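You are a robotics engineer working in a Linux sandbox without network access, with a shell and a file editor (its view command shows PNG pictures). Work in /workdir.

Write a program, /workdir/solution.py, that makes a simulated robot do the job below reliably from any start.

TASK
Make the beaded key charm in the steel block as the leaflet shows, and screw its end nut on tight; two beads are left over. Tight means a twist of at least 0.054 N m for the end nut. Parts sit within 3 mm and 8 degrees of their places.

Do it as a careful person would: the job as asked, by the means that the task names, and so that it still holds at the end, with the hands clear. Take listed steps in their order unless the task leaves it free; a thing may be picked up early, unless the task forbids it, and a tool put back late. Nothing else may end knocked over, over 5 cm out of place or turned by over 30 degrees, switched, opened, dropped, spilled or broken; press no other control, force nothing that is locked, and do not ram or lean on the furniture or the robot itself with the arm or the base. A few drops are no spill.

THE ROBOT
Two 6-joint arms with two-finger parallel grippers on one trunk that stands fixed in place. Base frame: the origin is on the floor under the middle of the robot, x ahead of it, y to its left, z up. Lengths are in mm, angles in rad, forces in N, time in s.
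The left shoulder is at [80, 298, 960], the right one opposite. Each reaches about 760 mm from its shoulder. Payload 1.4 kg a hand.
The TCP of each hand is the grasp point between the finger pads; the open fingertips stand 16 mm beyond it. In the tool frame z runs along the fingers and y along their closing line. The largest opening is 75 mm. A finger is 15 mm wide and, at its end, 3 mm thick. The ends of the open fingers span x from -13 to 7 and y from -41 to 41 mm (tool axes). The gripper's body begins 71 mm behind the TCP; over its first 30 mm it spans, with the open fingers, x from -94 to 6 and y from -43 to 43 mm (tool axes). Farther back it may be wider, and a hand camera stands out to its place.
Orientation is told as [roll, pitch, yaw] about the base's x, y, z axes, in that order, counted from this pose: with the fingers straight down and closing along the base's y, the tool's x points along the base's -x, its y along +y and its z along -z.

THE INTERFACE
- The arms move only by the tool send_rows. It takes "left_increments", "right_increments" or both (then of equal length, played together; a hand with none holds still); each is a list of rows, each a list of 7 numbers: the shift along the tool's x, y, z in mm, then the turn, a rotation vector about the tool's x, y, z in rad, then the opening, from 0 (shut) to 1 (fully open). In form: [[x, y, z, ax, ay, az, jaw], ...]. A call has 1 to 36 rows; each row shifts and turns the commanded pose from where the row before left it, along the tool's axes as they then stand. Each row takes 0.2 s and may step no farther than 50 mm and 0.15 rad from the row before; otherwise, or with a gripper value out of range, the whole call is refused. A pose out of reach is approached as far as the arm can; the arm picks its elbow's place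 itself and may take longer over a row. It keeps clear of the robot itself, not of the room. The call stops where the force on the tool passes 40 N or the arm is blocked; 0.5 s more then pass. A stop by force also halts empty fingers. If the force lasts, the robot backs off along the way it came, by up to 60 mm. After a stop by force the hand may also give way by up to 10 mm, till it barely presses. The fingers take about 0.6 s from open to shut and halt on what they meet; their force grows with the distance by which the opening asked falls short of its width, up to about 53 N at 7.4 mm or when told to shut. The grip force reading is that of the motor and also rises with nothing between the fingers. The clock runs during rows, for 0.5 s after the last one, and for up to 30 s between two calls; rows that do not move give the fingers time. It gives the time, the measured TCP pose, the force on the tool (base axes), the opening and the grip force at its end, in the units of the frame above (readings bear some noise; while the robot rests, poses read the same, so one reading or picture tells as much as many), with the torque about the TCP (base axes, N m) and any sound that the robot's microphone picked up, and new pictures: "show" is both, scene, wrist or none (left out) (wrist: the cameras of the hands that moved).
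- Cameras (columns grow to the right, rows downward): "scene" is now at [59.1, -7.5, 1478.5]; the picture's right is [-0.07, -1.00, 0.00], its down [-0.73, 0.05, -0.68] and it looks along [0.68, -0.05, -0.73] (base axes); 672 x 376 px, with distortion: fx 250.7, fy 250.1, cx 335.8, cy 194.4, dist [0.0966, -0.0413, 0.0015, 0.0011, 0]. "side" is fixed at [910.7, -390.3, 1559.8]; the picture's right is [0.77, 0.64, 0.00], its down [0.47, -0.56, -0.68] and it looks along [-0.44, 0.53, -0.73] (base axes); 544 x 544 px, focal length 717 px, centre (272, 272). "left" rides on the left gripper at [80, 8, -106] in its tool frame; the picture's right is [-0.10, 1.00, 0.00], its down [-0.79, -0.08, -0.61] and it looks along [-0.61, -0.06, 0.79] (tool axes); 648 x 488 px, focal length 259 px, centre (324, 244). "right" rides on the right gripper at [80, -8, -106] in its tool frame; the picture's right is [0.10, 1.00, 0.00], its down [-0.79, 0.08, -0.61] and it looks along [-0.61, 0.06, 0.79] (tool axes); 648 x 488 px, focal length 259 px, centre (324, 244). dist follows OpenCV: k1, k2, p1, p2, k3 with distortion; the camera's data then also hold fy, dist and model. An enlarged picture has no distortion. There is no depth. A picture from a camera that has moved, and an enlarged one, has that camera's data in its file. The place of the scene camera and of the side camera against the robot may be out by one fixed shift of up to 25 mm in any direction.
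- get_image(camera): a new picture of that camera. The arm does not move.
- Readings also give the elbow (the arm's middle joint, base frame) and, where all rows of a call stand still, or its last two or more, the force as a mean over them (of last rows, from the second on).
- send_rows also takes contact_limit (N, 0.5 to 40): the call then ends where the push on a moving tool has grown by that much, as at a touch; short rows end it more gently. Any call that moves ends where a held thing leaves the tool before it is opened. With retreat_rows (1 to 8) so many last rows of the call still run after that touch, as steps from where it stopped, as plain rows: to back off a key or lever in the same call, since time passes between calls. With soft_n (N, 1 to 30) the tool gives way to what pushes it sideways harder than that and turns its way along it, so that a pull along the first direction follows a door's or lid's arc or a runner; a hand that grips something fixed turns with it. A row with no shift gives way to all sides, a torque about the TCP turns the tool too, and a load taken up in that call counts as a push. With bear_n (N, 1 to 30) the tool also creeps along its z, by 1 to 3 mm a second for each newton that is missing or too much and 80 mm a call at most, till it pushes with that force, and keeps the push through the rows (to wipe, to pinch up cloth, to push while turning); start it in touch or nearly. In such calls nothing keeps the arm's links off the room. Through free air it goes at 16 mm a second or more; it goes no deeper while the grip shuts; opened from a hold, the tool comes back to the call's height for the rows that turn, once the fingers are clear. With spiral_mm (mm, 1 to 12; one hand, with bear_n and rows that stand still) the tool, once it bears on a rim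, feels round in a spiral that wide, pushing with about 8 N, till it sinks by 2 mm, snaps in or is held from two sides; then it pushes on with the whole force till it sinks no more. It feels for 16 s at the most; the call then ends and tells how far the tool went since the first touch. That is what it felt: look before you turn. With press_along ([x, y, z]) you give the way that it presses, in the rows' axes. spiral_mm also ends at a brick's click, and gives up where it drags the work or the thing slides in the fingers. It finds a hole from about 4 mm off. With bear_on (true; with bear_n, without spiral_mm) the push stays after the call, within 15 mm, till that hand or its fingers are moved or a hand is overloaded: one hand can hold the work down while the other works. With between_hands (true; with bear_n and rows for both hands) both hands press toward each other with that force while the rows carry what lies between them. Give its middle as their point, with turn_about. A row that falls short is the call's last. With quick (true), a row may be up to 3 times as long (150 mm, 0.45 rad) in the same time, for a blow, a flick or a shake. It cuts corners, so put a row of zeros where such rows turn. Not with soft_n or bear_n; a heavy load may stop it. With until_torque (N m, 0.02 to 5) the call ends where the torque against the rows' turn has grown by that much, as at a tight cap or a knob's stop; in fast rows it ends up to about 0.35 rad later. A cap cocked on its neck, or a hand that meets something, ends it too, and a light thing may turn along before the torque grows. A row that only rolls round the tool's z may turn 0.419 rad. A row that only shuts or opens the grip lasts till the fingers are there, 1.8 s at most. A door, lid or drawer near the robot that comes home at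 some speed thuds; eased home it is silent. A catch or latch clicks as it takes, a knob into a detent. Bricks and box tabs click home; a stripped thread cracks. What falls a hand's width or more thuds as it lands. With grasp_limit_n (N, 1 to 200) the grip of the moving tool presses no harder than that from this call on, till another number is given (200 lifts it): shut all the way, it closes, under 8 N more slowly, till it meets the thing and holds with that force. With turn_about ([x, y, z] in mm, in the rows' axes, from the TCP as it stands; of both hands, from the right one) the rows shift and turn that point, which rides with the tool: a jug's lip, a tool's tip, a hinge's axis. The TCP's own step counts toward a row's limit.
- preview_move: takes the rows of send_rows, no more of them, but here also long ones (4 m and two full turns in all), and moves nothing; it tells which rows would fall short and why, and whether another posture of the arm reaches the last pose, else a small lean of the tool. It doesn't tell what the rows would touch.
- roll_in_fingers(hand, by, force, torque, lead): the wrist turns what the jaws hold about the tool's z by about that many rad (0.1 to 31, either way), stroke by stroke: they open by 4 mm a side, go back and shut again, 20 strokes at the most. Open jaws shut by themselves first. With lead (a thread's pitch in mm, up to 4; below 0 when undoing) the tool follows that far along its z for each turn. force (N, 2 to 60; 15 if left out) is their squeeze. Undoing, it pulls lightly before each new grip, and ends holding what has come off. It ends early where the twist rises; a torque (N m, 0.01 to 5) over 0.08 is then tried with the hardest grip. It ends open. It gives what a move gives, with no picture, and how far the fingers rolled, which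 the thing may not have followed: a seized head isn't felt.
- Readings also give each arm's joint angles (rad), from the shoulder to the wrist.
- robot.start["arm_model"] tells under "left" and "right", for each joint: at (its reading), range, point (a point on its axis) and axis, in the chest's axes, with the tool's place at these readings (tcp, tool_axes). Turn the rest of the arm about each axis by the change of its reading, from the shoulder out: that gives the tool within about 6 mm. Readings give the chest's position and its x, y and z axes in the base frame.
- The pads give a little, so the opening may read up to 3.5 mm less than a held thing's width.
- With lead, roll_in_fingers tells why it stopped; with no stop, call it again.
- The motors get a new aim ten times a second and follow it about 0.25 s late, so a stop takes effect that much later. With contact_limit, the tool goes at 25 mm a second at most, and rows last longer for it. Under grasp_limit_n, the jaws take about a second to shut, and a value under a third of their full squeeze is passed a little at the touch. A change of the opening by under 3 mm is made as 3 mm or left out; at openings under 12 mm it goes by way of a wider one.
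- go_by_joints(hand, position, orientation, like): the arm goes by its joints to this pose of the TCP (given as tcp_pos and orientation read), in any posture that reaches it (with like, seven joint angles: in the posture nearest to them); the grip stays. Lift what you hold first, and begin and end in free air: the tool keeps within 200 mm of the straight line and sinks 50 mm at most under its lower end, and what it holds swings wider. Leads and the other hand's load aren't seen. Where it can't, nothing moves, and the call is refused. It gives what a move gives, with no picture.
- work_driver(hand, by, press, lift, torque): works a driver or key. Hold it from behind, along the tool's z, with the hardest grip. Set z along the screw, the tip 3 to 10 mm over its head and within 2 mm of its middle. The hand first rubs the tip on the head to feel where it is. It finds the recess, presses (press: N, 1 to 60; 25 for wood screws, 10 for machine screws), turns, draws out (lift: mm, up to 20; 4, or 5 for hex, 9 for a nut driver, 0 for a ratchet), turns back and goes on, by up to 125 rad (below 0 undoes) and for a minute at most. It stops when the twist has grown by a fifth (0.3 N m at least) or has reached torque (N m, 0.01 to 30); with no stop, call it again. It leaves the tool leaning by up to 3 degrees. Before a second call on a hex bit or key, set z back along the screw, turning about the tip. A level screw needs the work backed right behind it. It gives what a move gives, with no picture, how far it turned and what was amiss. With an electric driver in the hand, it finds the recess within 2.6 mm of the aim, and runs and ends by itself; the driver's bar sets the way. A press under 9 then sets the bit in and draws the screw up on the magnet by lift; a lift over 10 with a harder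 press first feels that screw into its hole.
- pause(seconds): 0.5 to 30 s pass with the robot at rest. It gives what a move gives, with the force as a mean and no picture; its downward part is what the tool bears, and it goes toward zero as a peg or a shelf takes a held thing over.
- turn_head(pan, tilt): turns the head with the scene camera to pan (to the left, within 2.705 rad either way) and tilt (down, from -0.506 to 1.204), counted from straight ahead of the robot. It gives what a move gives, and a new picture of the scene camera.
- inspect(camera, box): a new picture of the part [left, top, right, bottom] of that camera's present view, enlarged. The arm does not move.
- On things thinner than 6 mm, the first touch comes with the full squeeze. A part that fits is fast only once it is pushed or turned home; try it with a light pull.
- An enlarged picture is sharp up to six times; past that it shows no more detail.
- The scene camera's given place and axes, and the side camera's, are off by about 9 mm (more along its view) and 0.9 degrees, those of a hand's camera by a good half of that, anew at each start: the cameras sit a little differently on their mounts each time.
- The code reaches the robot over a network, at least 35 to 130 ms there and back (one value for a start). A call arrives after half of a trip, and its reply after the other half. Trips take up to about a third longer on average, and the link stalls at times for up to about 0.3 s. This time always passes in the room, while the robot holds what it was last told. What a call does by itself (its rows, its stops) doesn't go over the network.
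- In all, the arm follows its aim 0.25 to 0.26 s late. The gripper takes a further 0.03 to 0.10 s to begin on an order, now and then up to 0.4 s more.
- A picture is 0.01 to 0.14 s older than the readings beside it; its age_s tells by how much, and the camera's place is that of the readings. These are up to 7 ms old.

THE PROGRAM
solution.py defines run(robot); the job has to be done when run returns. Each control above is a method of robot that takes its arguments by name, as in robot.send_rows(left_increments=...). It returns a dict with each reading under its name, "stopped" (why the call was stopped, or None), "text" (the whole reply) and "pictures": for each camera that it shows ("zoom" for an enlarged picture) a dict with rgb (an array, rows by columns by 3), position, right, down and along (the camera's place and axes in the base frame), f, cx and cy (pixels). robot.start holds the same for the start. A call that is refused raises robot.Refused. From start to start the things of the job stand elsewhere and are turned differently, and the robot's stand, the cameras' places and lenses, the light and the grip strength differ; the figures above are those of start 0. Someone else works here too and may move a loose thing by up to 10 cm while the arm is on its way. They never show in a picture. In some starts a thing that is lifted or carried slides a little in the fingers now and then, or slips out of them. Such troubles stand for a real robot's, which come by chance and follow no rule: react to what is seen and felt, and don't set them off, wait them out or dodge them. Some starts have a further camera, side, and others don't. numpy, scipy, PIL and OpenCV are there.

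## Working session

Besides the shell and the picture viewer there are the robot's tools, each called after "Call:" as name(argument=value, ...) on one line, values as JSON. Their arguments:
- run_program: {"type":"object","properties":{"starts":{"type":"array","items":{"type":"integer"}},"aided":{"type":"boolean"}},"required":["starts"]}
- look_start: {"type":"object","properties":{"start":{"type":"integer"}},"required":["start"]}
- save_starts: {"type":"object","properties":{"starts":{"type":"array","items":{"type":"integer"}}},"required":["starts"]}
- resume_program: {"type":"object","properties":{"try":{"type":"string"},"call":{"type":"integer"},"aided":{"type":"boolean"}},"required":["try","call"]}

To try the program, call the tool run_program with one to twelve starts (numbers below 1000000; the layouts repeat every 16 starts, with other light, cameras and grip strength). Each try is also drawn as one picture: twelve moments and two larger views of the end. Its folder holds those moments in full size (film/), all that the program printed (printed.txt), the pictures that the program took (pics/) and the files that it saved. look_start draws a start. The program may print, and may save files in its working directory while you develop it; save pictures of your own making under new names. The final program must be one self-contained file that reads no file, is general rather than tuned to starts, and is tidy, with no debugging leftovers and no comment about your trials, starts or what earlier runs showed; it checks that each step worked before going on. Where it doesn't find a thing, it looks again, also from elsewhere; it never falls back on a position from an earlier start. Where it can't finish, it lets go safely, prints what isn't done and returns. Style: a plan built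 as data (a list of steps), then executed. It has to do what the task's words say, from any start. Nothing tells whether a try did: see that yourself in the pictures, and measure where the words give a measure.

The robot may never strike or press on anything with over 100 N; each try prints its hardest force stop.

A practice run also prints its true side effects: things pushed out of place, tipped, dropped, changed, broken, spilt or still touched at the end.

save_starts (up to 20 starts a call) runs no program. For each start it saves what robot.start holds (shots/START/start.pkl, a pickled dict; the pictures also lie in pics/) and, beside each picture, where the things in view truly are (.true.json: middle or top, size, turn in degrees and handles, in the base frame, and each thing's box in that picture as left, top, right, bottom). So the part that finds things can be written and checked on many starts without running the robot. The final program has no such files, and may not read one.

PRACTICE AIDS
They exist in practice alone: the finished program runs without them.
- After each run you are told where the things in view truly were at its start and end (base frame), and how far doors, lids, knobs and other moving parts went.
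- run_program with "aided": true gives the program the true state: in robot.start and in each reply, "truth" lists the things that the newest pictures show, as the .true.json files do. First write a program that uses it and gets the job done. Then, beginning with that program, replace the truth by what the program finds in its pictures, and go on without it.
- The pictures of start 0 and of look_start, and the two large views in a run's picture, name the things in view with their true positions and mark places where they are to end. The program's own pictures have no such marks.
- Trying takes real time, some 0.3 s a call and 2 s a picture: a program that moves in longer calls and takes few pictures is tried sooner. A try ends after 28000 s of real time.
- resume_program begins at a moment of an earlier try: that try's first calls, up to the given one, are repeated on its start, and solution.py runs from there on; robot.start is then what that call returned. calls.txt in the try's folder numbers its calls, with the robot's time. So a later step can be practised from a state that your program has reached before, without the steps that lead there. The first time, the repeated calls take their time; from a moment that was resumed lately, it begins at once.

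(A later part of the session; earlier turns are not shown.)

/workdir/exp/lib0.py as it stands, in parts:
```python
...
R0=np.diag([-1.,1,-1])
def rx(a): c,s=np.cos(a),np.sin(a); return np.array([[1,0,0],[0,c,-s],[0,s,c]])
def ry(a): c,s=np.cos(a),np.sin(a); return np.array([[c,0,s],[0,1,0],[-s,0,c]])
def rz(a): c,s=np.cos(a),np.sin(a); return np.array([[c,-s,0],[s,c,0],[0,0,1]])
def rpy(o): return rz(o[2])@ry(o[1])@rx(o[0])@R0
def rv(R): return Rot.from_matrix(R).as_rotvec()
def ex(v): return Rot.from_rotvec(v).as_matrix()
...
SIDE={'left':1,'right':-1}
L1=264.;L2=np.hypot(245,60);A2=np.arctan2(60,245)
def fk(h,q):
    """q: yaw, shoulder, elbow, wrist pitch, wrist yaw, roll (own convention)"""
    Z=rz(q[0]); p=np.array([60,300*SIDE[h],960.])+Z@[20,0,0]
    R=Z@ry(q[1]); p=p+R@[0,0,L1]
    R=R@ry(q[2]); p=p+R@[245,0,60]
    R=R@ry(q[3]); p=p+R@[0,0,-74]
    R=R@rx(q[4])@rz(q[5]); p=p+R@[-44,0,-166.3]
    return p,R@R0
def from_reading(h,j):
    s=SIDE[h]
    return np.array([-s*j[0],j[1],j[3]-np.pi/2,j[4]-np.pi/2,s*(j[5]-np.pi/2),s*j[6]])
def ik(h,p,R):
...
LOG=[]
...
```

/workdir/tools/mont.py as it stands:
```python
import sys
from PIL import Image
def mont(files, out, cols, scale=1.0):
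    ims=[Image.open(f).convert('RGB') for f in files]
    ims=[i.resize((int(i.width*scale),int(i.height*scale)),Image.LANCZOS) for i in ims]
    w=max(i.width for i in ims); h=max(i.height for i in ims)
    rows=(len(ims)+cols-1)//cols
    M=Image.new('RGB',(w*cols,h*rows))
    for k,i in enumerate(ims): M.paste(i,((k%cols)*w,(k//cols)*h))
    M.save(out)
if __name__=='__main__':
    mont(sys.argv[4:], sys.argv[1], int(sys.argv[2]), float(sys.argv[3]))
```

```bash
cd /workdir; ls runs; d=$(ls -d runs/* | tail -1); ls $d/pics | wc -l; ls $d/pics/*.png | tail -12
```

```text
002_start0
003_start0
004_start0
004_start16
004_start32
8
runs/004_start32/pics/000_left.png
runs/004_start32/pics/000_right.png
runs/004_start32/pics/000_scene.png
runs/004_start32/pics/000_side.png
```

```bash
cd /workdir; sed -i 's|s.jaw=robot.start\[h+._opening.\]/75|s.jaw=min(1,robot.start[h+"_opening"]/75)|' exp/lib0.py; P=runs/004_start0/pics; ls $P/*.png | tail -11; python3 tools/mont.py view/a.png 3 1 $(ls $P/*.png | tail -9 | head -4)  $(ls $P/*.png | tail -5 | head -1) $(ls $P/*.png | tail -2 | head -1)
```

```text
runs/004_start0/pics/105_right.png
runs/004_start0/pics/107_right.png
runs/004_start0/pics/110_right.png
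runs/004_start0/pics/112_zoom.png
runs/004_start0/pics/113_left.png
runs/004_start0/pics/114_zoom.png
runs/004_start0/pics/116_zoom.png
runs/004_start0/pics/118_zoom.png
runs/004_start0/pics/120_zoom.png
runs/004_start0/pics/122_zoom.png
runs/004_start0/pics/125_zoom.png
```

View /workdir/view/a.png

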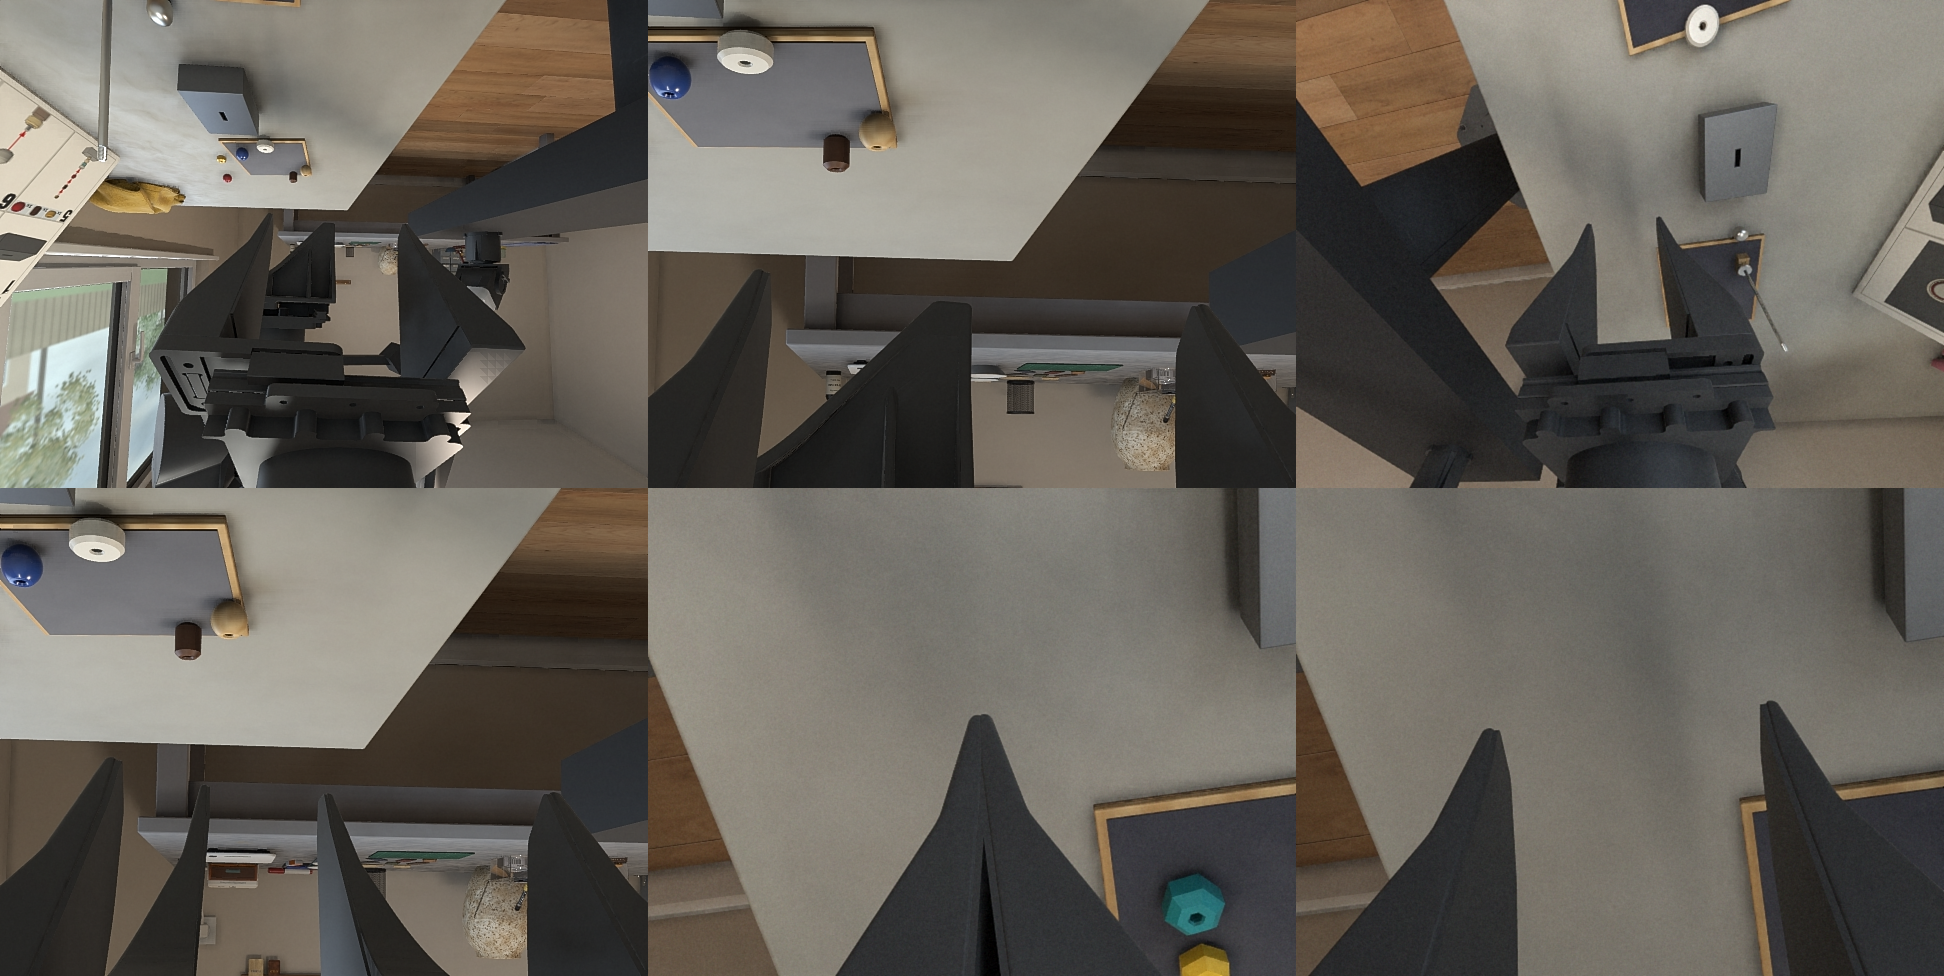

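```bash
cd /workdir; cat > tools/campose.py <<'EOF'
import sys; exec(open('/workdir/exp/lib0.py').read())
import cv2
from scipy.optimize import least_squares
from scipy.ndimage import map_coordinates as mc
def rect(c,yaw,a,b,z):
    Z=rz(np.radians(yaw)); P=[np.array([c[0],c[1],0])+Z@[sx*a/2,sy*b/2,0]+[0,0,z] for sx,sy in((1,1),(-1,1),(-1,-1),(1,-1))]
    return [(P[i],P[(i+1)%4]) for i in range(4)]
def model(x=None):
    x=np.zeros(10) if x is None else x
    E=rect([512,68],-90,80,60,768)+rect([484+x[0],245+x[1]],-85+x[2],142+x[6],122+x[6],746+x[7])+rect([492+x[3],-112+x[4]],-90+x[5],142+x[6],122+x[6],746+x[7])
    P=[];T=[]
    for a,b in E:
        for t in np.linspace(.06,.94,24): P.append(a+(b-a)*t);T.append((b-a)/np.linalg.norm(b-a))
    return np.array(P),np.array(T)
def proj(pic,C,R,P):
    X=(P-C)@R; return np.stack([X[...,0]/X[...,2]*pic['f']+pic['cx'],X[...,1]/X[...,2]*pic['f']+pic['cy']],-1),X[...,2]
def camof(pic):
    R=np.array([pic['right'],pic['down'],pic['along']],float).T
    U,_,V=np.linalg.svd(R); return np.array(pic['position'],float),U@V
def samp(img,uv): return mc(img,[uv[...,1]-0.5,uv[...,0]-0.5],order=1,mode='constant')
def vis(uv,z): 
    u,v=uv[...,0],uv[...,1]
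    return (z>30)&(u>4)&(u<644)&(v>4)&(v<484)&~((v>205)&(u>130)&(u<540))
def fit(pic):
    g=np.log(pic['rgb'].astype(np.float32)+15); C,R=camof(pic); P,T=model()
    def grads(s):
        b=cv2.GaussianBlur(g[...,0],(0,0),s); return cv2.Sobel(b,cv2.CV_32F,1,0)/8,cv2.Sobel(b,cv2.CV_32F,0,1)/8
    gx,gy=grads(2.0)
    cen=np.repeat(np.array([P[i*96:(i+1)*96].mean(0) for i in range(3)]),96,0)
    def normals(C,R):
        uv,z=proj(pic,C,R,P); t=proj(pic,C,R,P+T)[0]-uv; t/=np.linalg.norm(t,axis=1)[:,None]; n=np.stack([-t[:,1],t[:,0]],1)
        n*=np.sign(((uv-proj(pic,C,R,P+(cen-P)*.01)[0])*n).sum(1))[:,None]
        return uv,z,n
    uv,z,n=normals(C,R); best=[]
    a=np.radians(np.arange(-8,8.1,0.8)); W=np.stack(np.meshgrid(a,a,a),-1).reshape(-1,3)
    tcp=C+R@[0,0,130]
    Rs=Rot.from_rotvec(W).as_matrix()@R
    X=np.einsum('pi,kij->kpj',P[::2]-C,Rs); U=X[...,:2]/X[...,2:]*pic['f']+[pic['cx'],pic['cy']]
    s=(np.clip(samp(gx,U)*n[::2,0]+samp(gy,U)*n[::2,1],-.02,.08)*vis(U,X[...,2])).sum(1)
    res=[]
    for k in np.argsort(-s)[:6]:
      R1=Rs[k];C1=C.copy()
      for rad,sg in ((8,1.5),(5,1),(3,.7),(2,.6),(1.5,.6)):
        hx,hy=grads(sg); uv,z,n=normals(C1,R1); ts=np.arange(-rad,rad+.01,.1)
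        U=uv[:,None]+ts[None,:,None]*n[:,None]; G=samp(hx,U)*n[:,:1]+samp(hy,U)*n[:,1:]
        G[:96]=np.abs(G[:96])
        j=G.argmax(1); ok=vis(uv,z)&(G.max(1)>.04)&(j>0)&(j<len(ts)-1); M=U[np.arange(len(U)),j]
        if ok.sum()<30: break
        f=lambda x:np.r_[((proj(pic,C1+x[:3],ex(x[3:])@R1,P)[0]-M)*n).sum(1)[ok],(C1+x[:3]-C)*.02]
        r=least_squares(f,np.zeros(6),loss='cauchy',f_scale=rad/5,x_scale=[1,1,1,.004,.004,.004]); C1=C1+r.x[:3];R1=ex(r.x[3:])@R1
      else: res.append(((np.abs(r.fun[:-3])<.4).sum(),vis(uv,z).sum(),C1,R1,ok,M,n))
    return max(res,key=lambda t:t[0]) if res else None
if __name__=='__main__':
    d=sys.argv[1]; LOG=pickle.load(open(d+'/log.pkl','rb')); out=[]
    for e in LOG:
        if e['tag']!='cal': continue
        pic=e['pics'][0][1]; r=fit(pic)
        if r is None: continue
        C,R=camof(pic); out.append((e,r))
    pickle.dump(out,open(d+'/fit.pkl','wb'))
EOF
python3 tools/campose.py runs/004_start0 & python3 tools/campose.py runs/004_start16; wait
cat > tools/an1.py <<'EOF'
from campose import *
for d in ('runs/004_start0','runs/004_start16'):
  for e,r in pickle.load(open(d+'/fit.pkl','rb'))[::2]:
    C,R=camof(e['pics'][0][1]); h=e['h']; q=from_reading(h,e['r'][h+'_joint angles']); p,Rt=fk(h,q)
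    dR=r[3]@R.T; pt=r[2]+dR@(p-C)
    print(h[0],r[0],r[1],'q',q,'dTCP',pt-p,'dR',np.degrees(rv(dR)),'tool',np.degrees(Rt.T@rv(dR)))
EOF
PYTHONPATH=tools python3 tools/an1.py
```

```text
Traceback (most recent call last):
  File "/workdir/tools/an1.py", line 1, in <module>
    from campose import *
  File "/workdir/tools/campose.py", line 2, in <module>
    import cv2
ModuleNotFoundError: No module named 'cv2'
```

```bash
cd /workdir; echo $PYTHONPATH; python3 tools/an1.py
```

```text
l 110 147 q [ 0.1   0.31  0.2  -0.92 -0.57 -0.89] dTCP [-6.67  6.6  -7.07] dR [ 4.14  1.95 -3.23] tool [1.29 4.46 3.14]
l 152 178 q [-0.34 -0.13  0.57 -1.01 -0.23 -0.37] dTCP [-6.39 13.65 -8.05] dR [ 6.24  1.52 -3.13] tool [-1.01  5.39  4.57]
l 155 200 q [-0.07  0.07  0.46 -0.6  -0.66 -1.65] dTCP [ 0.04 10.05 -5.55] dR [ 3.53  0.2  -4.19] tool [3.32 2.98 3.2 ]
l 67 133 q [ 0.01  0.16  0.14 -0.28 -0.48 -1.29] dTCP [49.71  5.06 43.96] dR [ 1.21 14.18 -5.31] tool [14.03  5.52 -1.88]
l 42 82 q [-0.23  0.99 -0.83 -0.28 -0.29 -1.01] dTCP [-3.62 -4.12  3.88] dR [ 3.31  1.72 -5.34] tool [2.17 3.95 4.71]
l 82 98 q [-0.43  0.85 -0.68 -0.34 -0.07 -0.48] dTCP [-7.22 11.56  2.83] dR [ 6.24  1.56 -4.67] tool [-1.61  5.82  5.17]
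l 160 221 q [ 0.07 -0.05  0.82 -1.26 -0.7  -0.75] dTCP [ -4.61   5.8  -11.42] dR [ 4.48  1.58 -2.79] tool [0.69 4.73 2.72]
l 178 225 q [-0.47 -0.07  0.71 -1.37 -0.19 -0.04] dTCP [ -4.55  13.51 -13.23] dR [ 6.83  1.02 -2.45] tool [-2.36  5.12  4.69]
l 115 174 q [ 0.15  0.58 -0.4  -0.32 -0.63 -1.47] dTCP [-1.79  4.3  -2.56] dR [ 3.27  1.93 -4.24] tool [3.6  3.27 2.97]
l 89 168 q [-0.28  0.73 -0.41 -0.33  0.12  0.99] dTCP [ 2.24 -3.53  6.71] dR [ 3.79  4.89 -5.55] tool [-5.42  0.9   6.24]
l 169 184 q [-0.27  0.6  -0.41 -0.52 -0.16 -0.26] dTCP [-11.05   6.78   0.35] dR [ 5.7   2.25 -4.38] tool [-1.97  5.2   5.08]
l 117 161 q [-0.2   0.87 -0.7  -0.49 -0.6  -0.96] dTCP [-4.3  10.06 -6.9 ] dR [ 4.58  0.92 -3.61] tool [1.74 4.83 2.92]
l 42 54 q [-0.3   0.51  0.21 -1.01 -0.25 -1.15] dTCP [-0.16 15.91 -0.13] dR [ 4.6   1.67 -4.32] tool [2.77 4.01 4.34]
l 58 103 q [-0.21  0.54 -0.32 -0.23 -0.36 -0.91] dTCP [-10.47 -14.28  -2.21] dR [ 5.33 -0.92 -4.83] tool [-1.76  5.39  4.52]
r 196 272 q [ 0.48 -0.15  0.47 -0.85 -0.13 -0.54] dTCP [ -5.99 -16.11  -7.19] dR [-1.67  3.94  0.92] tool [ 1.49  3.94 -1.19]
r 140 212 q [ 0.23  0.92 -0.78 -0.44  0.82  1.02] dTCP [  7.76 -14.98  -5.26] dR [-1.19  3.43  0.29] tool [-2.19  1.68  2.38]
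r 161 227 q [ 0.34  0.36  0.03 -0.75  0.64  1.13] dTCP [  9.15 -13.35  -4.61] dR [-1.57  3.3   0.32] tool [-2.78  1.57  1.82]
r 189 239 q [ 0.44  0.59 -0.39 -0.57  0.06 -0.07] dTCP [ -2.5  -19.01  -3.06] dR [-1.64  3.57  0.59] tool [ 0.02  3.96 -0.31]
r 182 252 q [ 0.08  0.14  0.24 -0.44  0.82  1.25] dTCP [ 6.03 -7.78 -5.3 ] dR [-0.26  2.69  0.56] tool [-2.13  0.73  1.59]
r 98 138 q [ 0.5   0.81 -0.8  -0.15 -0.1  -1.58] dTCP [-15.91  -5.6   -3.94] dR [-2.2   2.34  0.48] tool [ 3.03 -0.76 -0.88]
r 129 138 q [ 0.43  0.71 -0.54 -0.19  0.13 -1.49] dTCP [-8.46 -9.95  0.45] dR [-0.42  3.51  0.68] tool [ 3.33  1.34 -0.23]
r 218 288 q [ 0.57 -0.41  0.73 -1.14 -0.19 -0.28] dTCP [ -0.84 -17.92 -13.02] dR [-2.38  3.66  0.77] tool [ 0.64  4.17 -1.38]
r 63 191 q [ 0.73  0.28 -0.   -0.69 -0.18 -0.13] dTCP [-24.55  -2.73  -1.97] dR [-4.86 -4.55 -2.83] tool [ 7.14 -1.15 -0.08]
r 144 199 q [ 0.78  0.48 -0.25 -0.41 -0.24 -1.22] dTCP [ -5.37 -17.46  -1.55] dR [-2.71  3.4   0.43] tool [ 3.68  1.92 -1.37]
r 103 117 q [ 0.74  0.67 -0.57 -0.33  0.09 -0.16] dTCP [  3.37 -21.06  -2.74] dR [-3.33  2.75  0.36] tool [ 1.18  4.17 -0.1 ]
r 77 118 q [ 0.65  0.36 -0.15 -0.5   0.21  0.43] dTCP [ 4.45  1.51 -7.11] dR [-3.25  2.14  0.29] tool [-0.49  3.87  0.14]
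r 200 260 q [ 0.54 -0.21  0.67 -1.06 -0.17 -0.37] dTCP [ -3.81 -17.29  -7.49] dR [-2.12  3.88  1.01] tool [ 0.85  4.21 -1.46]
r 194 254 q [ 1.02  0.84 -0.78 -0.21 -0.58 -1.49] dTCP [ -1.93 -19.94  -6.21] dR [-3.68  2.76  0.49] tool [ 3.56  0.78 -2.86]
l 87 138 q [ 0.1   0.32  0.19 -0.92 -0.57 -0.89] dTCP [-3.18 -2.12 -8.14] dR [ 4.43  2.58 -2.5 ] tool [1.04 5.1  2.34]
l 139 180 q [-0.33 -0.13  0.57 -1.01 -0.23 -0.37] dTCP [ -1.47   9.84 -10.99] dR [ 5.39  1.88 -3.12] tool [-0.32  5.05  4.09]
l 142 198 q [-0.07  0.07  0.46 -0.6  -0.66 -1.64] dTCP [-1.09  2.72 -9.54] dR [ 3.25  0.71 -4.1 ] tool [3.59 2.64 2.84]
l 89 116 q [ 0.02  0.16  0.13 -0.28 -0.48 -1.29] dTCP [ 0.01  7.09 -0.33] dR [ 1.99  2.44 -5.33] tool [3.84 3.28 3.58]
l 40 80 q [-0.23  1.01 -0.85 -0.27 -0.29 -1.  ] dTCP [ -0.23 -15.68  -4.44] dR [ 3.94  3.47 -5.57] tool [3.62 5.11 4.41]
l 91 99 q [-0.43  0.85 -0.69 -0.33 -0.07 -0.48] dTCP [-3.46  9.51  0.72] dR [ 5.    2.45 -4.51] tool [-0.21  5.4   4.72]
l 156 220 q [ 0.07 -0.05  0.82 -1.26 -0.69 -0.75] dTCP [  0.44  -0.02 -14.58] dR [ 3.66  1.76 -2.94] tool [1.28 4.2  2.42]
l 157 226 q [-0.47 -0.06  0.7  -1.37 -0.19 -0.04] dTCP [  0.05   8.72 -14.62] dR [ 6.17  1.29 -2.17] tool [-2.03  4.9   4.04]
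l 130 185 q [ 0.15  0.58 -0.4  -0.32 -0.63 -1.47] dTCP [-2.6  -3.16 -5.22] dR [ 2.94  2.01 -4.04] tool [3.59 2.99 2.69]
l 113 160 q [-0.28  0.73 -0.42 -0.33  0.12  0.99] dTCP [-6.01 -1.76  0.27] dR [ 3.73  3.32 -5.12] tool [-4.39 -0.18  5.65]
l 169 189 q [-0.27  0.6  -0.41 -0.52 -0.16 -0.25] dTCP [-8.88  2.86 -3.41] dR [ 5.1   1.94 -3.9 ] tool [-1.8   4.58  4.56]
l 137 165 q [-0.2   0.87 -0.7  -0.49 -0.61 -0.95] dTCP [ -2.82   2.76 -10.91] dR [ 3.86  1.66 -3.47] tool [2.36 4.37 2.24]
l 41 52 q [-0.31  0.51  0.21 -1.01 -0.24 -1.15] dTCP [ 0.7   9.1  -5.28] dR [ 4.56  2.04 -3.87] tool [2.98 4.06 3.82]
l 57 102 q [-0.21  0.55 -0.33 -0.22 -0.36 -0.91] dTCP [ -6.23 -12.13  -4.46] dR [ 3.39  0.51 -5.29] tool [0.41 4.34 4.55]
r 174 273 q [ 0.48 -0.14  0.46 -0.85 -0.13 -0.54] dTCP [ 3.12 -2.37 -9.64] dR [-1.73  3.44  0.5 ] tool [ 1.69  3.38 -0.9 ]
r 137 200 q [ 0.23  0.92 -0.77 -0.45  0.82  1.02] dTCP [-3.15 -4.14 -5.1 ] dR [-0.69  3.34  0.19] tool [-2.16  1.16  2.38]
r 132 225 q [ 0.34  0.36  0.04 -0.76  0.64  1.13] dTCP [-3.27 -5.   -8.54] dR [-1.04  3.21  0.19] tool [-2.6   1.04  1.89]
r 135 235 q [ 0.44  0.59 -0.4  -0.56  0.06 -0.07] dTCP [-0.59 -3.08 -7.48] dR [-1.6   3.42  0.35] tool [ 0.13  3.79 -0.09]
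r 152 248 q [ 0.07  0.15  0.23 -0.44  0.82  1.25] dTCP [-4.43  3.03 -4.91] dR [0.27 2.64 0.31] tool [-2.04  0.16  1.72]
r 89 132 q [ 0.5   0.81 -0.8  -0.15 -0.1  -1.58] dTCP [-0.9  -1.44 -9.5 ] dR [-2.75  2.04  0.29] tool [ 3.04 -1.4  -0.77]
r 86 137 q [ 0.43  0.71 -0.54 -0.19  0.13 -1.49] dTCP [ 3.18 -4.73 -8.33] dR [-1.15  2.63  0.46] tool [ 2.89  0.28 -0.09]
r 194 288 q [ 0.56 -0.41  0.73 -1.13 -0.19 -0.28] dTCP [  4.54  -1.65 -14.03] dR [-2.29  3.24  0.58] tool [ 0.76  3.72 -1.29]
r 128 154 q [ 0.73  0.28 -0.   -0.69 -0.18 -0.13] dTCP [ 1.95 -3.2  -9.75] dR [-3.31  2.89  0.19] tool [ 0.97  4.12 -1.18]
r 131 208 q [ 0.77  0.48 -0.25 -0.41 -0.24 -1.21] dTCP [ 6.89 -6.94 -6.62] dR [-2.91  3.14  0.34] tool [ 3.76  1.59 -1.3 ]
r 104 118 q [ 0.74  0.68 -0.57 -0.33  0.09 -0.15] dTCP [ 1.12 -5.49 -8.12] dR [-3.24  2.47  0.23] tool [ 1.28  3.88 -0.02]
r 72 115 q [ 0.65  0.36 -0.15 -0.49  0.21  0.43] dTCP [ -6.46  17.87 -17.52] dR [-3.02  0.8  -0.22] tool [0.71 3.05 0.2 ]
r 185 282 q [ 0.54 -0.21  0.67 -1.06 -0.17 -0.37] dTCP [  2.69  -1.68 -11.17] dR [-2.06  3.33  0.72] tool [ 1.    3.64 -1.28]
r 175 251 q [ 1.02  0.84 -0.77 -0.22 -0.58 -1.49] dTCP [11.41 -9.54 -9.47] dR [-4.03  2.31  0.22] tool [ 3.75  0.2  -2.74]
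```

```bash
cd /workdir; cat > tools/an2.py <<'EOF'
from campose import *
def frames(h,q):
    Z=rz(q[0]); p=np.array([60,300*SIDE[h],960.]); O=[p];A=[Z[:,2]]; p=p+Z@[20,0,0]
    R=Z@ry(q[1]);O.append(p);A.append(R[:,1]); c=[p+R@[0,0,130]]; p=p+R@[0,0,L1]
    R=R@ry(q[2]);O.append(p);A.append(R[:,1]); c.append(p+R@[120,0,50]); p=p+R@[245,0,60]
    R=R@ry(q[3]);O.append(p);A.append(R[:,1]); c.append(p+R@[0,0,-55]); p=p+R@[0,0,-74]
    R=R@rx(q[4]);O.append(p);A.append(R[:,0]); c.append(p+R@[0,0,-10]); R=R@rz(q[5]);O.append(p);A.append(R[:,2]); c.append(p+R@[-5,0,-70])
    return O,A,c
MASS=[1.47,.98,.47,.4,.7]
def grav(h,q):
    O,A,c=frames(h,q); t=np.zeros(6)
    for j in range(1,6):
        for k in range(j-1,5): t[j]+=A[j]@np.cross((c[k]-O[j])/1000,[0,0,-9.81*MASS[k]])
    return t
def campred(h,e,x,mode):
    pic=e['pics'][0][1]; C,R=camof(pic); p=np.array(e['r'][h+'_tcp_pos']);Rt=rpy(e['r'][h+'_orientation'])
    # tool pose from camera data is finer
    q=ik(h,p,Rt); c=Rt.T@(C-p); Rc=Rt.T@R
    t=grav(h,q); dq=x[:6].copy()
    if mode>=1: dq=dq+x[12:18]*t
    if mode>=2: dq=dq+x[18:24]*np.clip((q-ik(h,e['p'],e['R']))/0.005,-1,1)
    if mode>=3: dq=dq+x[24:30]*q
    if mode>=4: dq=dq+x[30:36]*np.tanh(t/0.1)
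    p2,R2=fk(h,q+dq)
    return p2+R2@(c+x[6:9]),R2@ex(x[9:12])@Rc
if __name__=='__main__':
 for d in sys.argv[1:]:
  D=pickle.load(open(d+'/fit.pkl','rb'))
  for h in SIDE:
    E=[(e,r) for e,r in D if e['h']==h and r[0]>.6*r[1] and r[0]>80]
    for mode in (0,1,2,3):
        def f(x):
            P,_=model(x[36:46]); out=[]
            for e,r in E:
                C,R=campred(h,e,x,mode); uv0=proj(e['pics'][0][1],r[2],r[3],model()[0])[0]
                ok=r[4]&(np.abs(((uv0-r[5])*r[6]).sum(1))<.8)
                out.append(((proj(e['pics'][0][1],C,R,P)[0]-r[5])*r[6]).sum(1)[ok][::2])
            return np.r_[np.concatenate(out),x[:36]*.1*np.r_[[1]*6,[.1]*3,[1]*27],x[36:46]*.5]
        r=least_squares(f,np.zeros(46),x_scale=np.r_[[.01]*6,[3]*3,[.01]*27,[1]*10],max_nfev=12)
        x=r.x; print(d[-7:],h,len(E),'mode',mode,'rms %.2f'%np.sqrt(np.mean(r.fun**2)),'off',np.degrees(x[:6]),'cam',x[6:9],np.degrees(x[9:12]))
        if mode: print('     comp mrad/Nm',x[12:18]*1000,'bl',x[18:24]*1000,'gain',x[24:30]*100,'geo',x[36:44])
EOF
python3 tools/an2.py runs/004_start0 > view/a.txt & python3 tools/an2.py runs/004_start16 > view/b.txt; wait; cat view/a.txt view/b.txt
```

```text
_start0 left 18 mode 0 rms 2.07 off [ -0.28  -1.08   1.71   1.67   2.16 -12.83] cam [  1.73 -22.66 -11.46] [-0.68  1.9  -8.89]
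_start0 left 18 mode 1 rms 1.21 off [-0.39  4.03 -1.78  3.31  2.69 -9.81] cam [  4.92 -14.34 -14.83] [-0.25  1.37 -5.2 ]
     comp mrad/Nm [ -0.    -3.6   -0.93  -1.69 -64.67 184.24] bl [ 0. -0. -0.  0.  0. -0.] gain [ 0. -0. -0. -0. -0. -0.] geo [-1.43  4.32  0.68  1.25 -7.7   0.65  4.06 -1.71]
_start0 left 18 mode 2 rms 0.96 off [-0.68  4.95 -2.6   3.72  2.57 -6.04] cam [  4.65  -5.43 -15.25] [-0.28  1.24 -1.32]
     comp mrad/Nm [ -0.    -3.84  -1.34   2.94 -60.32 314.33] bl [ 9.99  0.62 -0.53 -1.34  4.86  1.73] gain [-0.  0.  0. -0.  0. -0.] geo [-0.8   2.72  0.57 -0.03 -6.66  0.47  2.77 -1.59]
_start0 left 18 mode 3 rms 0.67 off [-0.96  2.84 -5.53  5.62  2.32 -0.15] cam [ 6.82  5.4  -6.95] [-0.63  0.56  4.35]
     comp mrad/Nm [  0.     2.11   2.08   5.61  10.36 105.5 ] bl [ 5.58  0.84 -0.28 -0.57  2.16  0.55] gain [-2.43 -2.62  1.31  0.03  0.12 -0.27] geo [-1.39  0.72  0.7   1.99 -4.42  0.85  0.92 -1.4 ]
_start0 right 21 mode 0 rms 1.14 off [-1.37 -0.58  1.23  2.2   0.62  3.42] cam [ 3.16  0.06 -9.58] [0.45 0.89 2.39]
_start0 right 21 mode 1 rms 0.97 off [-1.15  2.34 -0.89  3.18  0.4  -3.88] cam [  1.73 -18.94 -13.01] [-0.02  0.76 -4.5 ]
     comp mrad/Nm [ -0.    -1.7   -0.14  -5.47 -31.96 669.14] bl [ 0.  0. -0. -0.  0. -0.] gain [ 0. -0.  0.  0.  0. -0.] geo [ 2.32  5.38 -0.81 -4.06 -3.29 -1.05  2.49 -1.02]
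_start0 right 21 mode 2 rms 0.82 off [-1.16  2.01 -0.18  2.9   0.39 -0.69] cam [  2.36 -11.59 -13.04] [ 0.05  0.84 -1.44]
     comp mrad/Nm [  0.    -1.33  -1.63  -1.37 -31.9  566.58] bl [ 4.34  0.87 -0.53 -0.66  1.09  2.08] gain [ 0. -0.  0.  0. -0.  0.] geo [ 2.26  5.2  -0.62 -3.69 -3.36 -1.    2.72 -1.11]
_start0 right 21 mode 3 rms 0.62 off [-0.92  0.77 -5.63  6.01  0.49  4.4 ] cam [ 6.36 -0.12 -5.06] [-0.03  0.31  3.61]
     comp mrad/Nm [  0.     3.64   5.48   1.43 -25.02  23.86] bl [3.54 0.86 0.87 0.99 1.89 3.58] gain [-1.01 -0.78  2.52  0.79 -1.38 -0.36] geo [ 2.14  3.5  -0.75 -3.66 -2.47 -0.99  1.87 -0.65]
start16 left 22 mode 0 rms 2.42 off [ -0.02  -1.56   2.35   1.18   1.87 -11.73] cam [ -1.21 -21.83  -4.39] [-0.48  1.56 -7.93]
start16 left 22 mode 1 rms 1.42 off [-0.51  4.12 -2.43  3.9   2.67 -1.53] cam [ 4.79  3.62 -4.68] [-0.01  0.43  2.79]
     comp mrad/Nm [ -0.    -3.9   -1.34   8.04 -39.1  761.72] bl [-0.  0. -0.  0.  0.  0.] gain [ 0.  0.  0.  0. -0.  0.] geo [-0.3   4.14  0.4   0.53 -7.4   0.53  4.74 -2.47]
start16 left 22 mode 2 rms 1.09 off [-0.66  5.45 -3.66  4.14  2.52 -8.56] cam [  2.28 -11.08  -7.44] [ 0.16  0.52 -4.29]
     comp mrad/Nm [  0.    -4.15  -0.06   6.88 -35.14 316.84] bl [ 8.34  0.32 -0.05 -0.45  3.5   0.8 ] gain [ 0.  0.  0. -0.  0.  0.] geo [-0.2   2.04  0.39 -0.25 -5.7   0.51  2.69 -2.07]
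start16 left 22 mode 3 rms 0.73 off [-1.12  2.62 -5.34  5.89  2.31 -9.35] cam [  5.12 -15.86  -1.69] [-0.24  0.21 -5.52]
     comp mrad/Nm [ 0.    3.73  0.57  8.16 42.89 29.18] bl [ 2.41  0.41  0.05 -0.26  0.88  3.13] gain [-3.1  -3.87  1.69  0.8   1.39  0.09] geo [-1.45  0.7   0.57  2.24 -4.18  0.95  1.6  -1.81]
start16 right 21 mode 0 rms 1.23 off [-1.41 -0.79  1.35  2.03  0.67  5.63] cam [-0.66 19.93 -1.59] [0.76 0.46 4.65]
start16 right 21 mode 1 rms 1.01 off [-1.15  2.53 -2.24  3.32  0.41  6.21] cam [ 0.67 17.88 -4.98] [0.19 0.22 5.65]
     comp mrad/Nm [  0.    -1.82   3.02  -7.63 -31.37  82.59] bl [-0.  0.  0. -0. -0. -0.] gain [-0. -0.  0. -0. -0.  0.] geo [ 3.21  6.51 -0.91 -3.71 -3.68 -1.18  3.23 -1.51]
start16 right 21 mode 2 rms 0.88 off [-1.18  2.39 -6.47  3.9   0.46  4.97] cam [ 0.27 14.44 -3.13] [0.1  0.18 4.19]
     comp mrad/Nm [ -0.    -0.98  14.39 -11.89 -21.23 -21.79] bl [ 3.33  1.77 -1.59 -2.83  2.05  3.72] gain [ 0.  0.  0. -0. -0.  0.] geo [ 2.53  5.42 -0.71 -3.58 -3.08 -1.06  2.5  -1.21]
start16 right 21 mode 3 rms 0.66 off [-1.31 -0.53 -7.96  7.08  0.52 -5.2 ] cam [ 3.12 -6.14  5.62] [ 0.22 -0.41 -5.79]
     comp mrad/Nm [ -0.     6.83  10.51   3.83 -94.65  91.36] bl [ 3.43  1.66 -1.11 -1.96  3.03  2.17] gain [ 0.07 -2.1   3.37  1.71 -4.74 -0.05] geo [ 3.2   4.95 -0.99 -4.16 -2.94 -1.18  2.6  -1.11]
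```

```bash
cd /workdir; cat > tools/an3.py <<'EOF'
from campose import *
D=[]
for d in ('runs/004_start0','runs/004_start16'):
    D+=[(d,e,r) for e,r in pickle.load(open(d+'/fit.pkl','rb')) if r[0]>.6*r[1] and r[0]>80]
g=np.zeros(10); cams=[[r[2],r[3]] for d,e,r in D]
def res(e,r,C,R,P): 
    return ((proj(e['pics'][0][1],C,R,P)[0]-r[5])*r[6]).sum(1)[r[4]]
from scipy.sparse import lil_matrix
def f(x):
    P=model(np.r_[x[:8],0,0])[0]
    return np.concatenate([res(e,r,r[2]+x[8+6*i:11+6*i],ex(x[11+6*i:14+6*i])@r[3],P) for i,(d,e,r) in enumerate(D)])
N=8+6*len(D); ns=[r[4].sum() for d,e,r in D]; S=lil_matrix((sum(ns),N),dtype=int); o=0
for i,n in enumerate(ns): S[o:o+n,:8]=1; S[o:o+n,8+6*i:14+6*i]=1; o+=n
r_=least_squares(f,np.zeros(N),jac_sparsity=S,loss='cauchy',f_scale=.3,x_scale=np.r_[[1]*8,[1,1,1,.004,.004,.004]*len(D)],max_nfev=25)
x=r_.x; print('geo',x[:8],'median',np.median(np.abs(r_.fun)))
out=[]
for i,(d,e,r) in enumerate(D): out.append((d,e['h'],{k:v for k,v in e.items() if k!='pics'},camof(e['pics'][0][1]),(r[2]+x[8+6*i:11+6*i],ex(x[11+6*i:14+6*i])@r[3]),r[0]))
pickle.dump(out,open('view/cams.pkl','wb'))
for k in (3,30):
    d,e,r=D[k]; im=cv2.resize(e['pics'][0][1]['rgb'][:230],None,fx=3,fy=3,interpolation=cv2.INTER_CUBIC)
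    for u in proj(e['pics'][0][1],*out[k][4],model(np.r_[x[:8],0,0])[0])[0]: cv2.circle(im,(int(u[0]*3),int(u[1]*3)),1,(255,0,0),-1)
    cv2.imwrite(f'view/c{k}.png',im[...,::-1])
EOF
python3 tools/an3.py; python3 tools/mont.py view/a.png 1 0.8 view/c3.png view/c30.png
```

```text
geo [-0.08 -0.13  0.08 -0.09 -0.14 -0.05 -0.01 -0.2 ] median 0.19186524413562603
```

View /workdir/view/a.png

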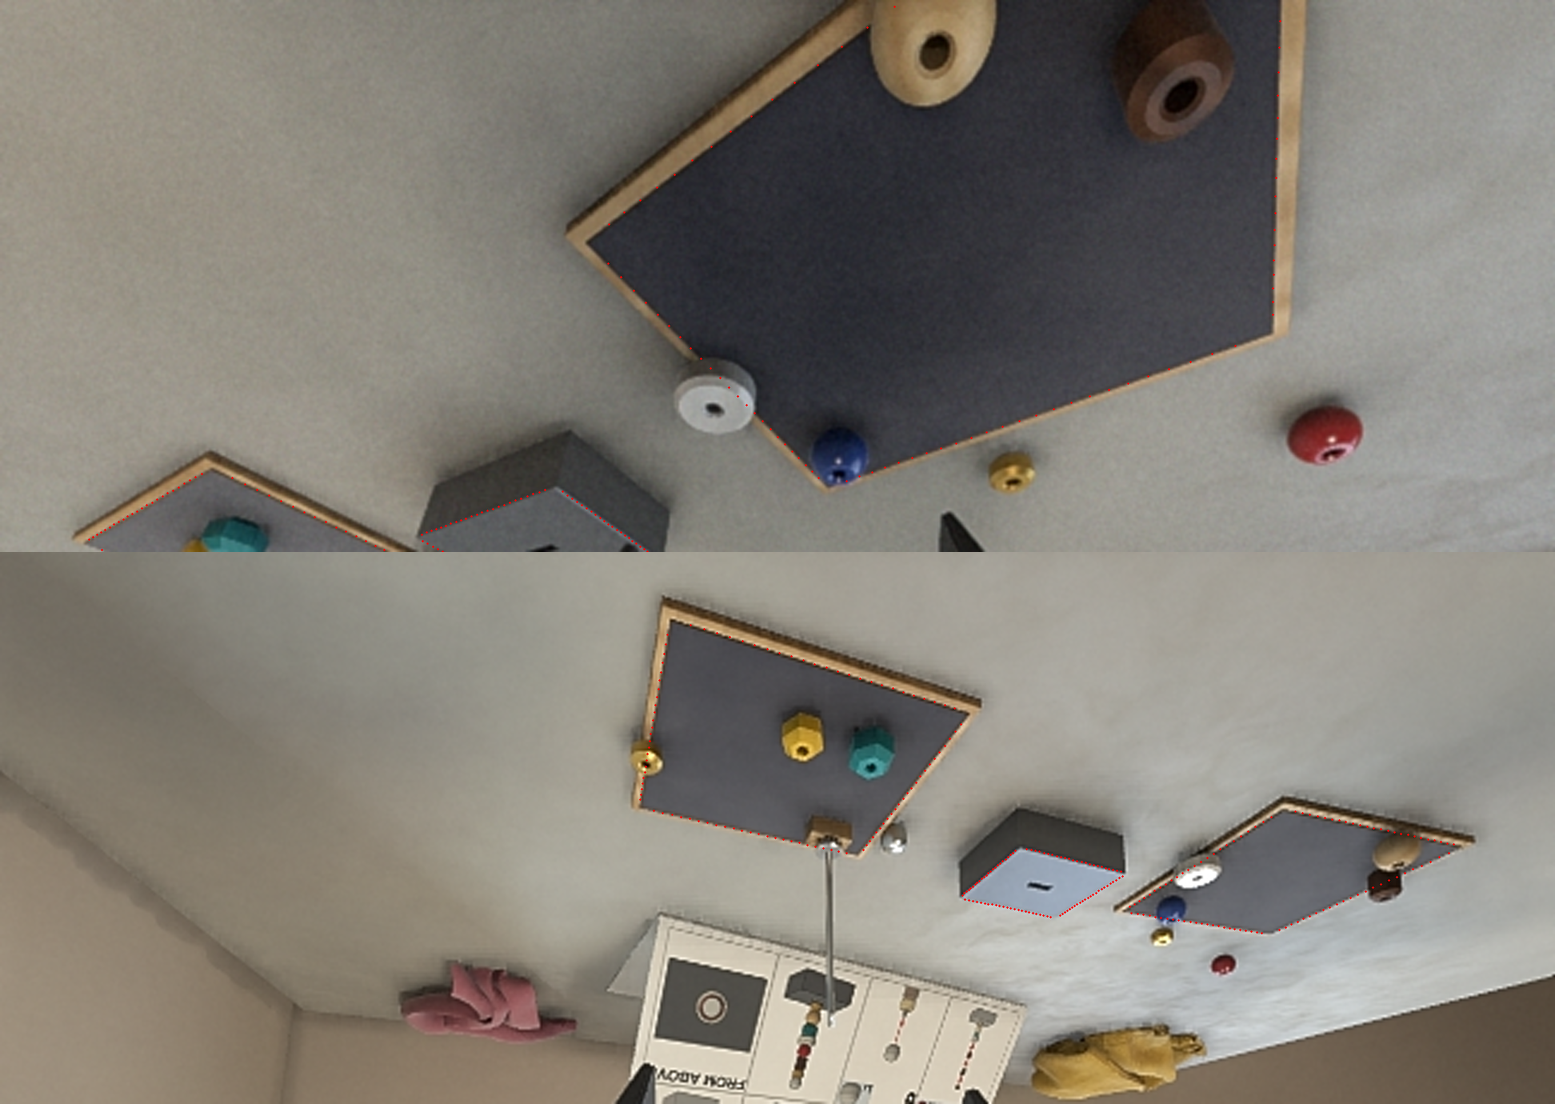

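```bash
cd /workdir; cat > tools/an4.py <<'EOF'
from an2 import *
D=pickle.load(open('view/cams.pkl','rb'))
def fk2(h,q,E):
    # E: 7x6 small errors before every joint & at the end
    p=np.array([60,300*SIDE[h],960.]);R=np.eye(3)
    steps=[(rz,[20,0,0]),(ry,[0,0,L1]),(ry,[245,0,60]),(ry,[0,0,-74]),(rx,[0,0,0]),(rz,[-44,0,-166.3])]
    for i,(f,t) in enumerate(steps):
        p=p+R@E[i,:3];R=R@ex(E[i,3:])@f(q[i]);p=p+R@t
    return p,R@R0
for d in ('runs/004_start0','runs/004_start16'):
  for h in SIDE:
    S=[s for s in D if s[0]==d and s[1]==h and s[5]>110]
    pre=[]
    for _,_,e,(C,R),(Ct,Rt_),n in S:
        p=np.array(e['r'][h+'_tcp_pos']);Rt=rpy(e['r'][h+'_orientation']);q=ik(h,p,Rt)
        pre.append((q,Rt.T@(C-p),Rt.T@R,grav(h,q),np.clip((q-ik(h,e['p'],e['R']))/0.005,-1,1),Ct,Rt_))
    for mode in ('off','off comp','off comp bl','off comp gain','off comp rot','off comp rot tr','off comp rot tr bl','off comp rot tr bl gain'):
        def pred(x,q,c,Rc,t,sg):
            dq=x[:6].copy();E=np.zeros((6,6))
            if 'comp' in mode: dq+=x[12:18]*t
            if 'bl' in mode: dq+=x[18:24]*sg
            if 'gain' in mode: dq+=x[24:30]*q
            if 'rot' in mode: E[:,3:]=x[30:48].reshape(6,3)
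            if 'tr' in mode: E[:,:3]=x[48:66].reshape(6,3)
            p2,R2=fk2(h,q+dq,E); return p2+R2@(c+x[6:9]),R2@ex(x[9:12])@Rc
        sc=np.r_[[.05]*6,[4]*3,[.008]*3,[.01]*6,[.005]*6,[.02]*6,[.03]*18,[5]*18]
        def f(x):
            o=[]
            for q,c,Rc,t,sg,Ct,Rt in pre:
                C,R=pred(x,q,c,Rc,t,sg); o.append(np.r_[C-Ct,rv(R@Rt.T)*250])
            return np.r_[np.concatenate(o),x/sc]
        r=least_squares(f,np.zeros(66),x_scale=sc,max_nfev=6); x=r.x; e=r.fun[:-66].reshape(-1,6)
        print(d[-7:],h[0],len(S),mode,'| pos',np.sqrt((e[:,:3]**2).mean(0)),'deg',np.degrees(np.sqrt((e[:,3:]**2).mean(0))/250),'off',np.degrees(x[:6]))
        if mode in('off comp rot tr bl',): print('    cam',x[6:9],'comp',x[12:18]*1000,'bl',x[18:24]*1000,'\n    rot',np.degrees(x[30:48]),'\n    tr',x[48:66])
EOF
python3 tools/an4.py
```

```text
_start0 l 14 off | pos [2.87 2.76 3.64] deg [0.36 0.26 0.11] off [-1.15  1.79 -2.68  4.52  2.98 -4.22]
_start0 l 14 off comp | pos [2.08 2.62 1.95] deg [0.25 0.53 0.15] off [-1.2   3.68 -5.8   4.11  3.25 -4.13]
_start0 l 14 off comp bl | pos [1.98 2.34 1.83] deg [0.25 0.53 0.19] off [-1.32  3.91 -5.86  4.14  3.16 -4.11]
_start0 l 14 off comp gain | pos [1.71 2.07 1.92] deg [0.23 0.52 0.3 ] off [-1.33  3.06 -5.39  4.82  3.3  -4.17]
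_start0 l 14 off comp rot | pos [1.47 2.32 1.65] deg [0.16 0.35 0.13] off [-0.38  1.93 -3.22 -1.49  1.18 -2.44]
_start0 l 14 off comp rot tr | pos [0.84 0.74 0.59] deg [0.08 0.13 0.07] off [-0.51 -0.38 -0.11  2.2   1.35 -2.81]
_start0 l 14 off comp rot tr bl | pos [0.72 0.65 0.38] deg [0.07 0.15 0.04] off [-0.51 -0.41 -0.31  2.2   1.32 -2.84]
    cam [ 7.98 -2.58 -2.46] comp [ 0.    1.06  3.55 10.6   0.39 -0.07] bl [ 5.03  0.69 -1.16 -0.59  2.04  1.27] 
    rot [ 0.25 -0.76 -0.19  0.47 -0.15 -0.17  0.05 -0.11 -0.26 -0.1   0.79 -0.22  0.48  0.7  -0.09  0.48  0.08 -1.02] 
    tr [14.16 -0.98  0.39  2.5  -0.29  0.21 -0.07 -0.28 -0.94  0.17 -0.28  1.83 -0.63 -0.28 -3.52 -0.59  0.13  3.85]
_start0 l 14 off comp rot tr bl gain | pos [0.72 0.7  0.38] deg [0.08 0.14 0.04] off [-0.53 -0.42 -0.46  2.16  1.27 -2.89]
_start0 r 19 off | pos [2.3  2.2  3.65] deg [0.33 0.31 0.17] off [-1.02  1.73 -1.37  3.23  0.22  1.71]
_start0 r 19 off comp | pos [1.86 2.1  2.33] deg [0.36 0.32 0.18] off [-0.97  2.96 -8.49  3.8   0.16  1.67]
_start0 r 19 off comp bl | pos [1.82 2.05 2.16] deg [0.33 0.31 0.17] off [-0.97  2.86 -9.24  3.88  0.16  1.62]
_start0 r 19 off comp gain | pos [1.68 1.86 1.97] deg [0.32 0.34 0.19] off [-0.74  3.7  -7.02  4.98  0.16  1.7 ]
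_start0 r 19 off comp rot | pos [1.31 1.34 1.22] deg [0.18 0.23 0.16] off [-0.79  0.43 -4.58 -2.13  0.4   1.23]
_start0 r 19 off comp rot tr | pos [0.88 0.75 0.81] deg [0.13 0.17 0.14] off [ 0.14 -0.    0.74  1.7   0.16  0.91]
_start0 r 19 off comp rot tr bl | pos [0.86 0.72 0.77] deg [0.11 0.17 0.13] off [ 0.09 -0.04  0.5   1.76  0.15  0.94]
    cam [ 2.1  -8.65 -2.54] comp [-0.    0.72  0.54  2.95  3.23  0.14] bl [ 1.82  1.11  0.77  1.42 -1.37 -0.52] 
    rot [-0.31 -0.64  0.03 -0.11 -0.01  0.1   0.32  0.18 -0.38  0.6   0.63 -0.35  0.05  0.72  0.16  0.05 -0.05  0.34] 
    tr [10.39  2.58 -1.11  2.58 -1.53 -1.22 -0.35 -1.53 -3.27 -1.26 -1.55  0.58  0.58 -1.55  1.51  0.56 -0.42  3.98]
_start0 r 19 off comp rot tr bl gain | pos [0.88 0.72 0.76] deg [0.11 0.17 0.12] off [0.06 0.16 0.3  1.67 0.28 0.93]
start16 l 14 off | pos [3.27 2.9  3.93] deg [0.39 0.4  0.17] off [-1.18  2.11 -2.85  4.36  2.78 -3.7 ]
start16 l 14 off comp | pos [2.55 2.8  2.31] deg [0.21 0.59 0.17] off [-1.23  3.98 -6.84  4.11  3.03 -3.63]
start16 l 14 off comp bl | pos [2.45 2.32 2.23] deg [0.24 0.61 0.21] off [-1.29  4.17 -6.73  3.74  2.91 -3.64]
start16 l 14 off comp gain | pos [2.04 2.01 1.78] deg [0.22 0.57 0.31] off [-1.42  3.86 -6.62  5.55  3.09 -3.7 ]
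start16 l 14 off comp rot | pos [1.87 2.28 2.24] deg [0.18 0.36 0.25] off [-0.2   1.35 -4.67 -1.69  0.98 -2.14]
start16 l 14 off comp rot tr | pos [1.11 1.03 0.97] deg [0.15 0.18 0.16] off [-0.62 -0.86 -0.72  2.36  1.34 -2.09]
start16 l 14 off comp rot tr bl | pos [1.14 0.95 0.85] deg [0.12 0.17 0.14] off [-0.57 -0.87 -0.75  2.38  1.14 -1.97]
    cam [ 5.09 -1.52 -0.68] comp [-0.    1.32  3.35 14.86  1.   -0.32] bl [ 6.48  1.09  0.07  0.47 -0.78  1.48] 
    rot [ 0.82 -0.41 -0.21  0.51 -0.31 -0.21  0.05 -0.27 -0.52 -0.24  0.86 -0.6   0.41  0.92 -0.19  0.41 -0.04 -0.71] 
    tr [13.18 -2.17 -0.99 -1.36  0.13 -1.06 -0.08  0.11 -0.76  1.49  0.11  2.59  0.38  0.12 -5.5   0.47  3.37  1.09]
start16 l 14 off comp rot tr bl gain | pos [1.11 0.98 0.84] deg [0.12 0.17 0.12] off [-0.59 -0.37 -0.72  2.29  1.04 -2.06]
start16 r 18 off | pos [2.71 1.95 4.06] deg [0.37 0.37 0.15] off [-0.84  1.98 -1.16  2.77  0.1   1.06]
start16 r 18 off comp | pos [2.33 1.63 2.56] deg [0.38 0.42 0.17] off [-0.8   3.5  -8.53  3.52  0.05  1.04]
start16 r 18 off comp bl | pos [2.21 1.49 2.51] deg [0.37 0.43 0.19] off [-0.78  3.44 -8.67  3.55  0.08  1.04]
start16 r 18 off comp gain | pos [2.04 1.55 2.12] deg [0.35 0.41 0.22] off [-0.43  4.39 -7.65  4.61  0.03  1.04]
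start16 r 18 off comp rot | pos [1.67 1.29 1.56] deg [0.19 0.31 0.12] off [-0.73  0.8  -5.18 -2.54  0.3   0.81]
start16 r 18 off comp rot tr | pos [1.22 0.89 1.03] deg [0.13 0.26 0.12] off [0.01 0.13 0.85 1.72 0.09 0.54]
start16 r 18 off comp rot tr bl | pos [1.1  0.82 1.  ] deg [0.14 0.26 0.11] off [0.06 0.06 0.43 1.75 0.13 0.47]
    cam [-1.1   2.48 -0.03] comp [ 0.    0.84  0.22  6.95 -0.72  0.39] bl [ 3.36 -0.19 -1.42 -1.25  0.15  1.17] 
    rot [-0.23 -0.75  0.02 -0.61  0.02  0.12  0.4   0.15 -0.1   0.72  0.63 -0.02  0.05  0.76 -0.11  0.05 -0.    0.17] 
    tr [10.16  5.56 -1.46  3.37 -2.49 -1.57 -0.24 -2.48 -4.53 -1.31 -2.51  0.62  0.81 -2.51  1.65  0.79  0.08  0.05]
start16 r 18 off comp rot tr bl gain | pos [1.09 0.82 0.99] deg [0.14 0.25 0.11] off [0.08 0.46 0.37 1.43 0.19 0.45]
```

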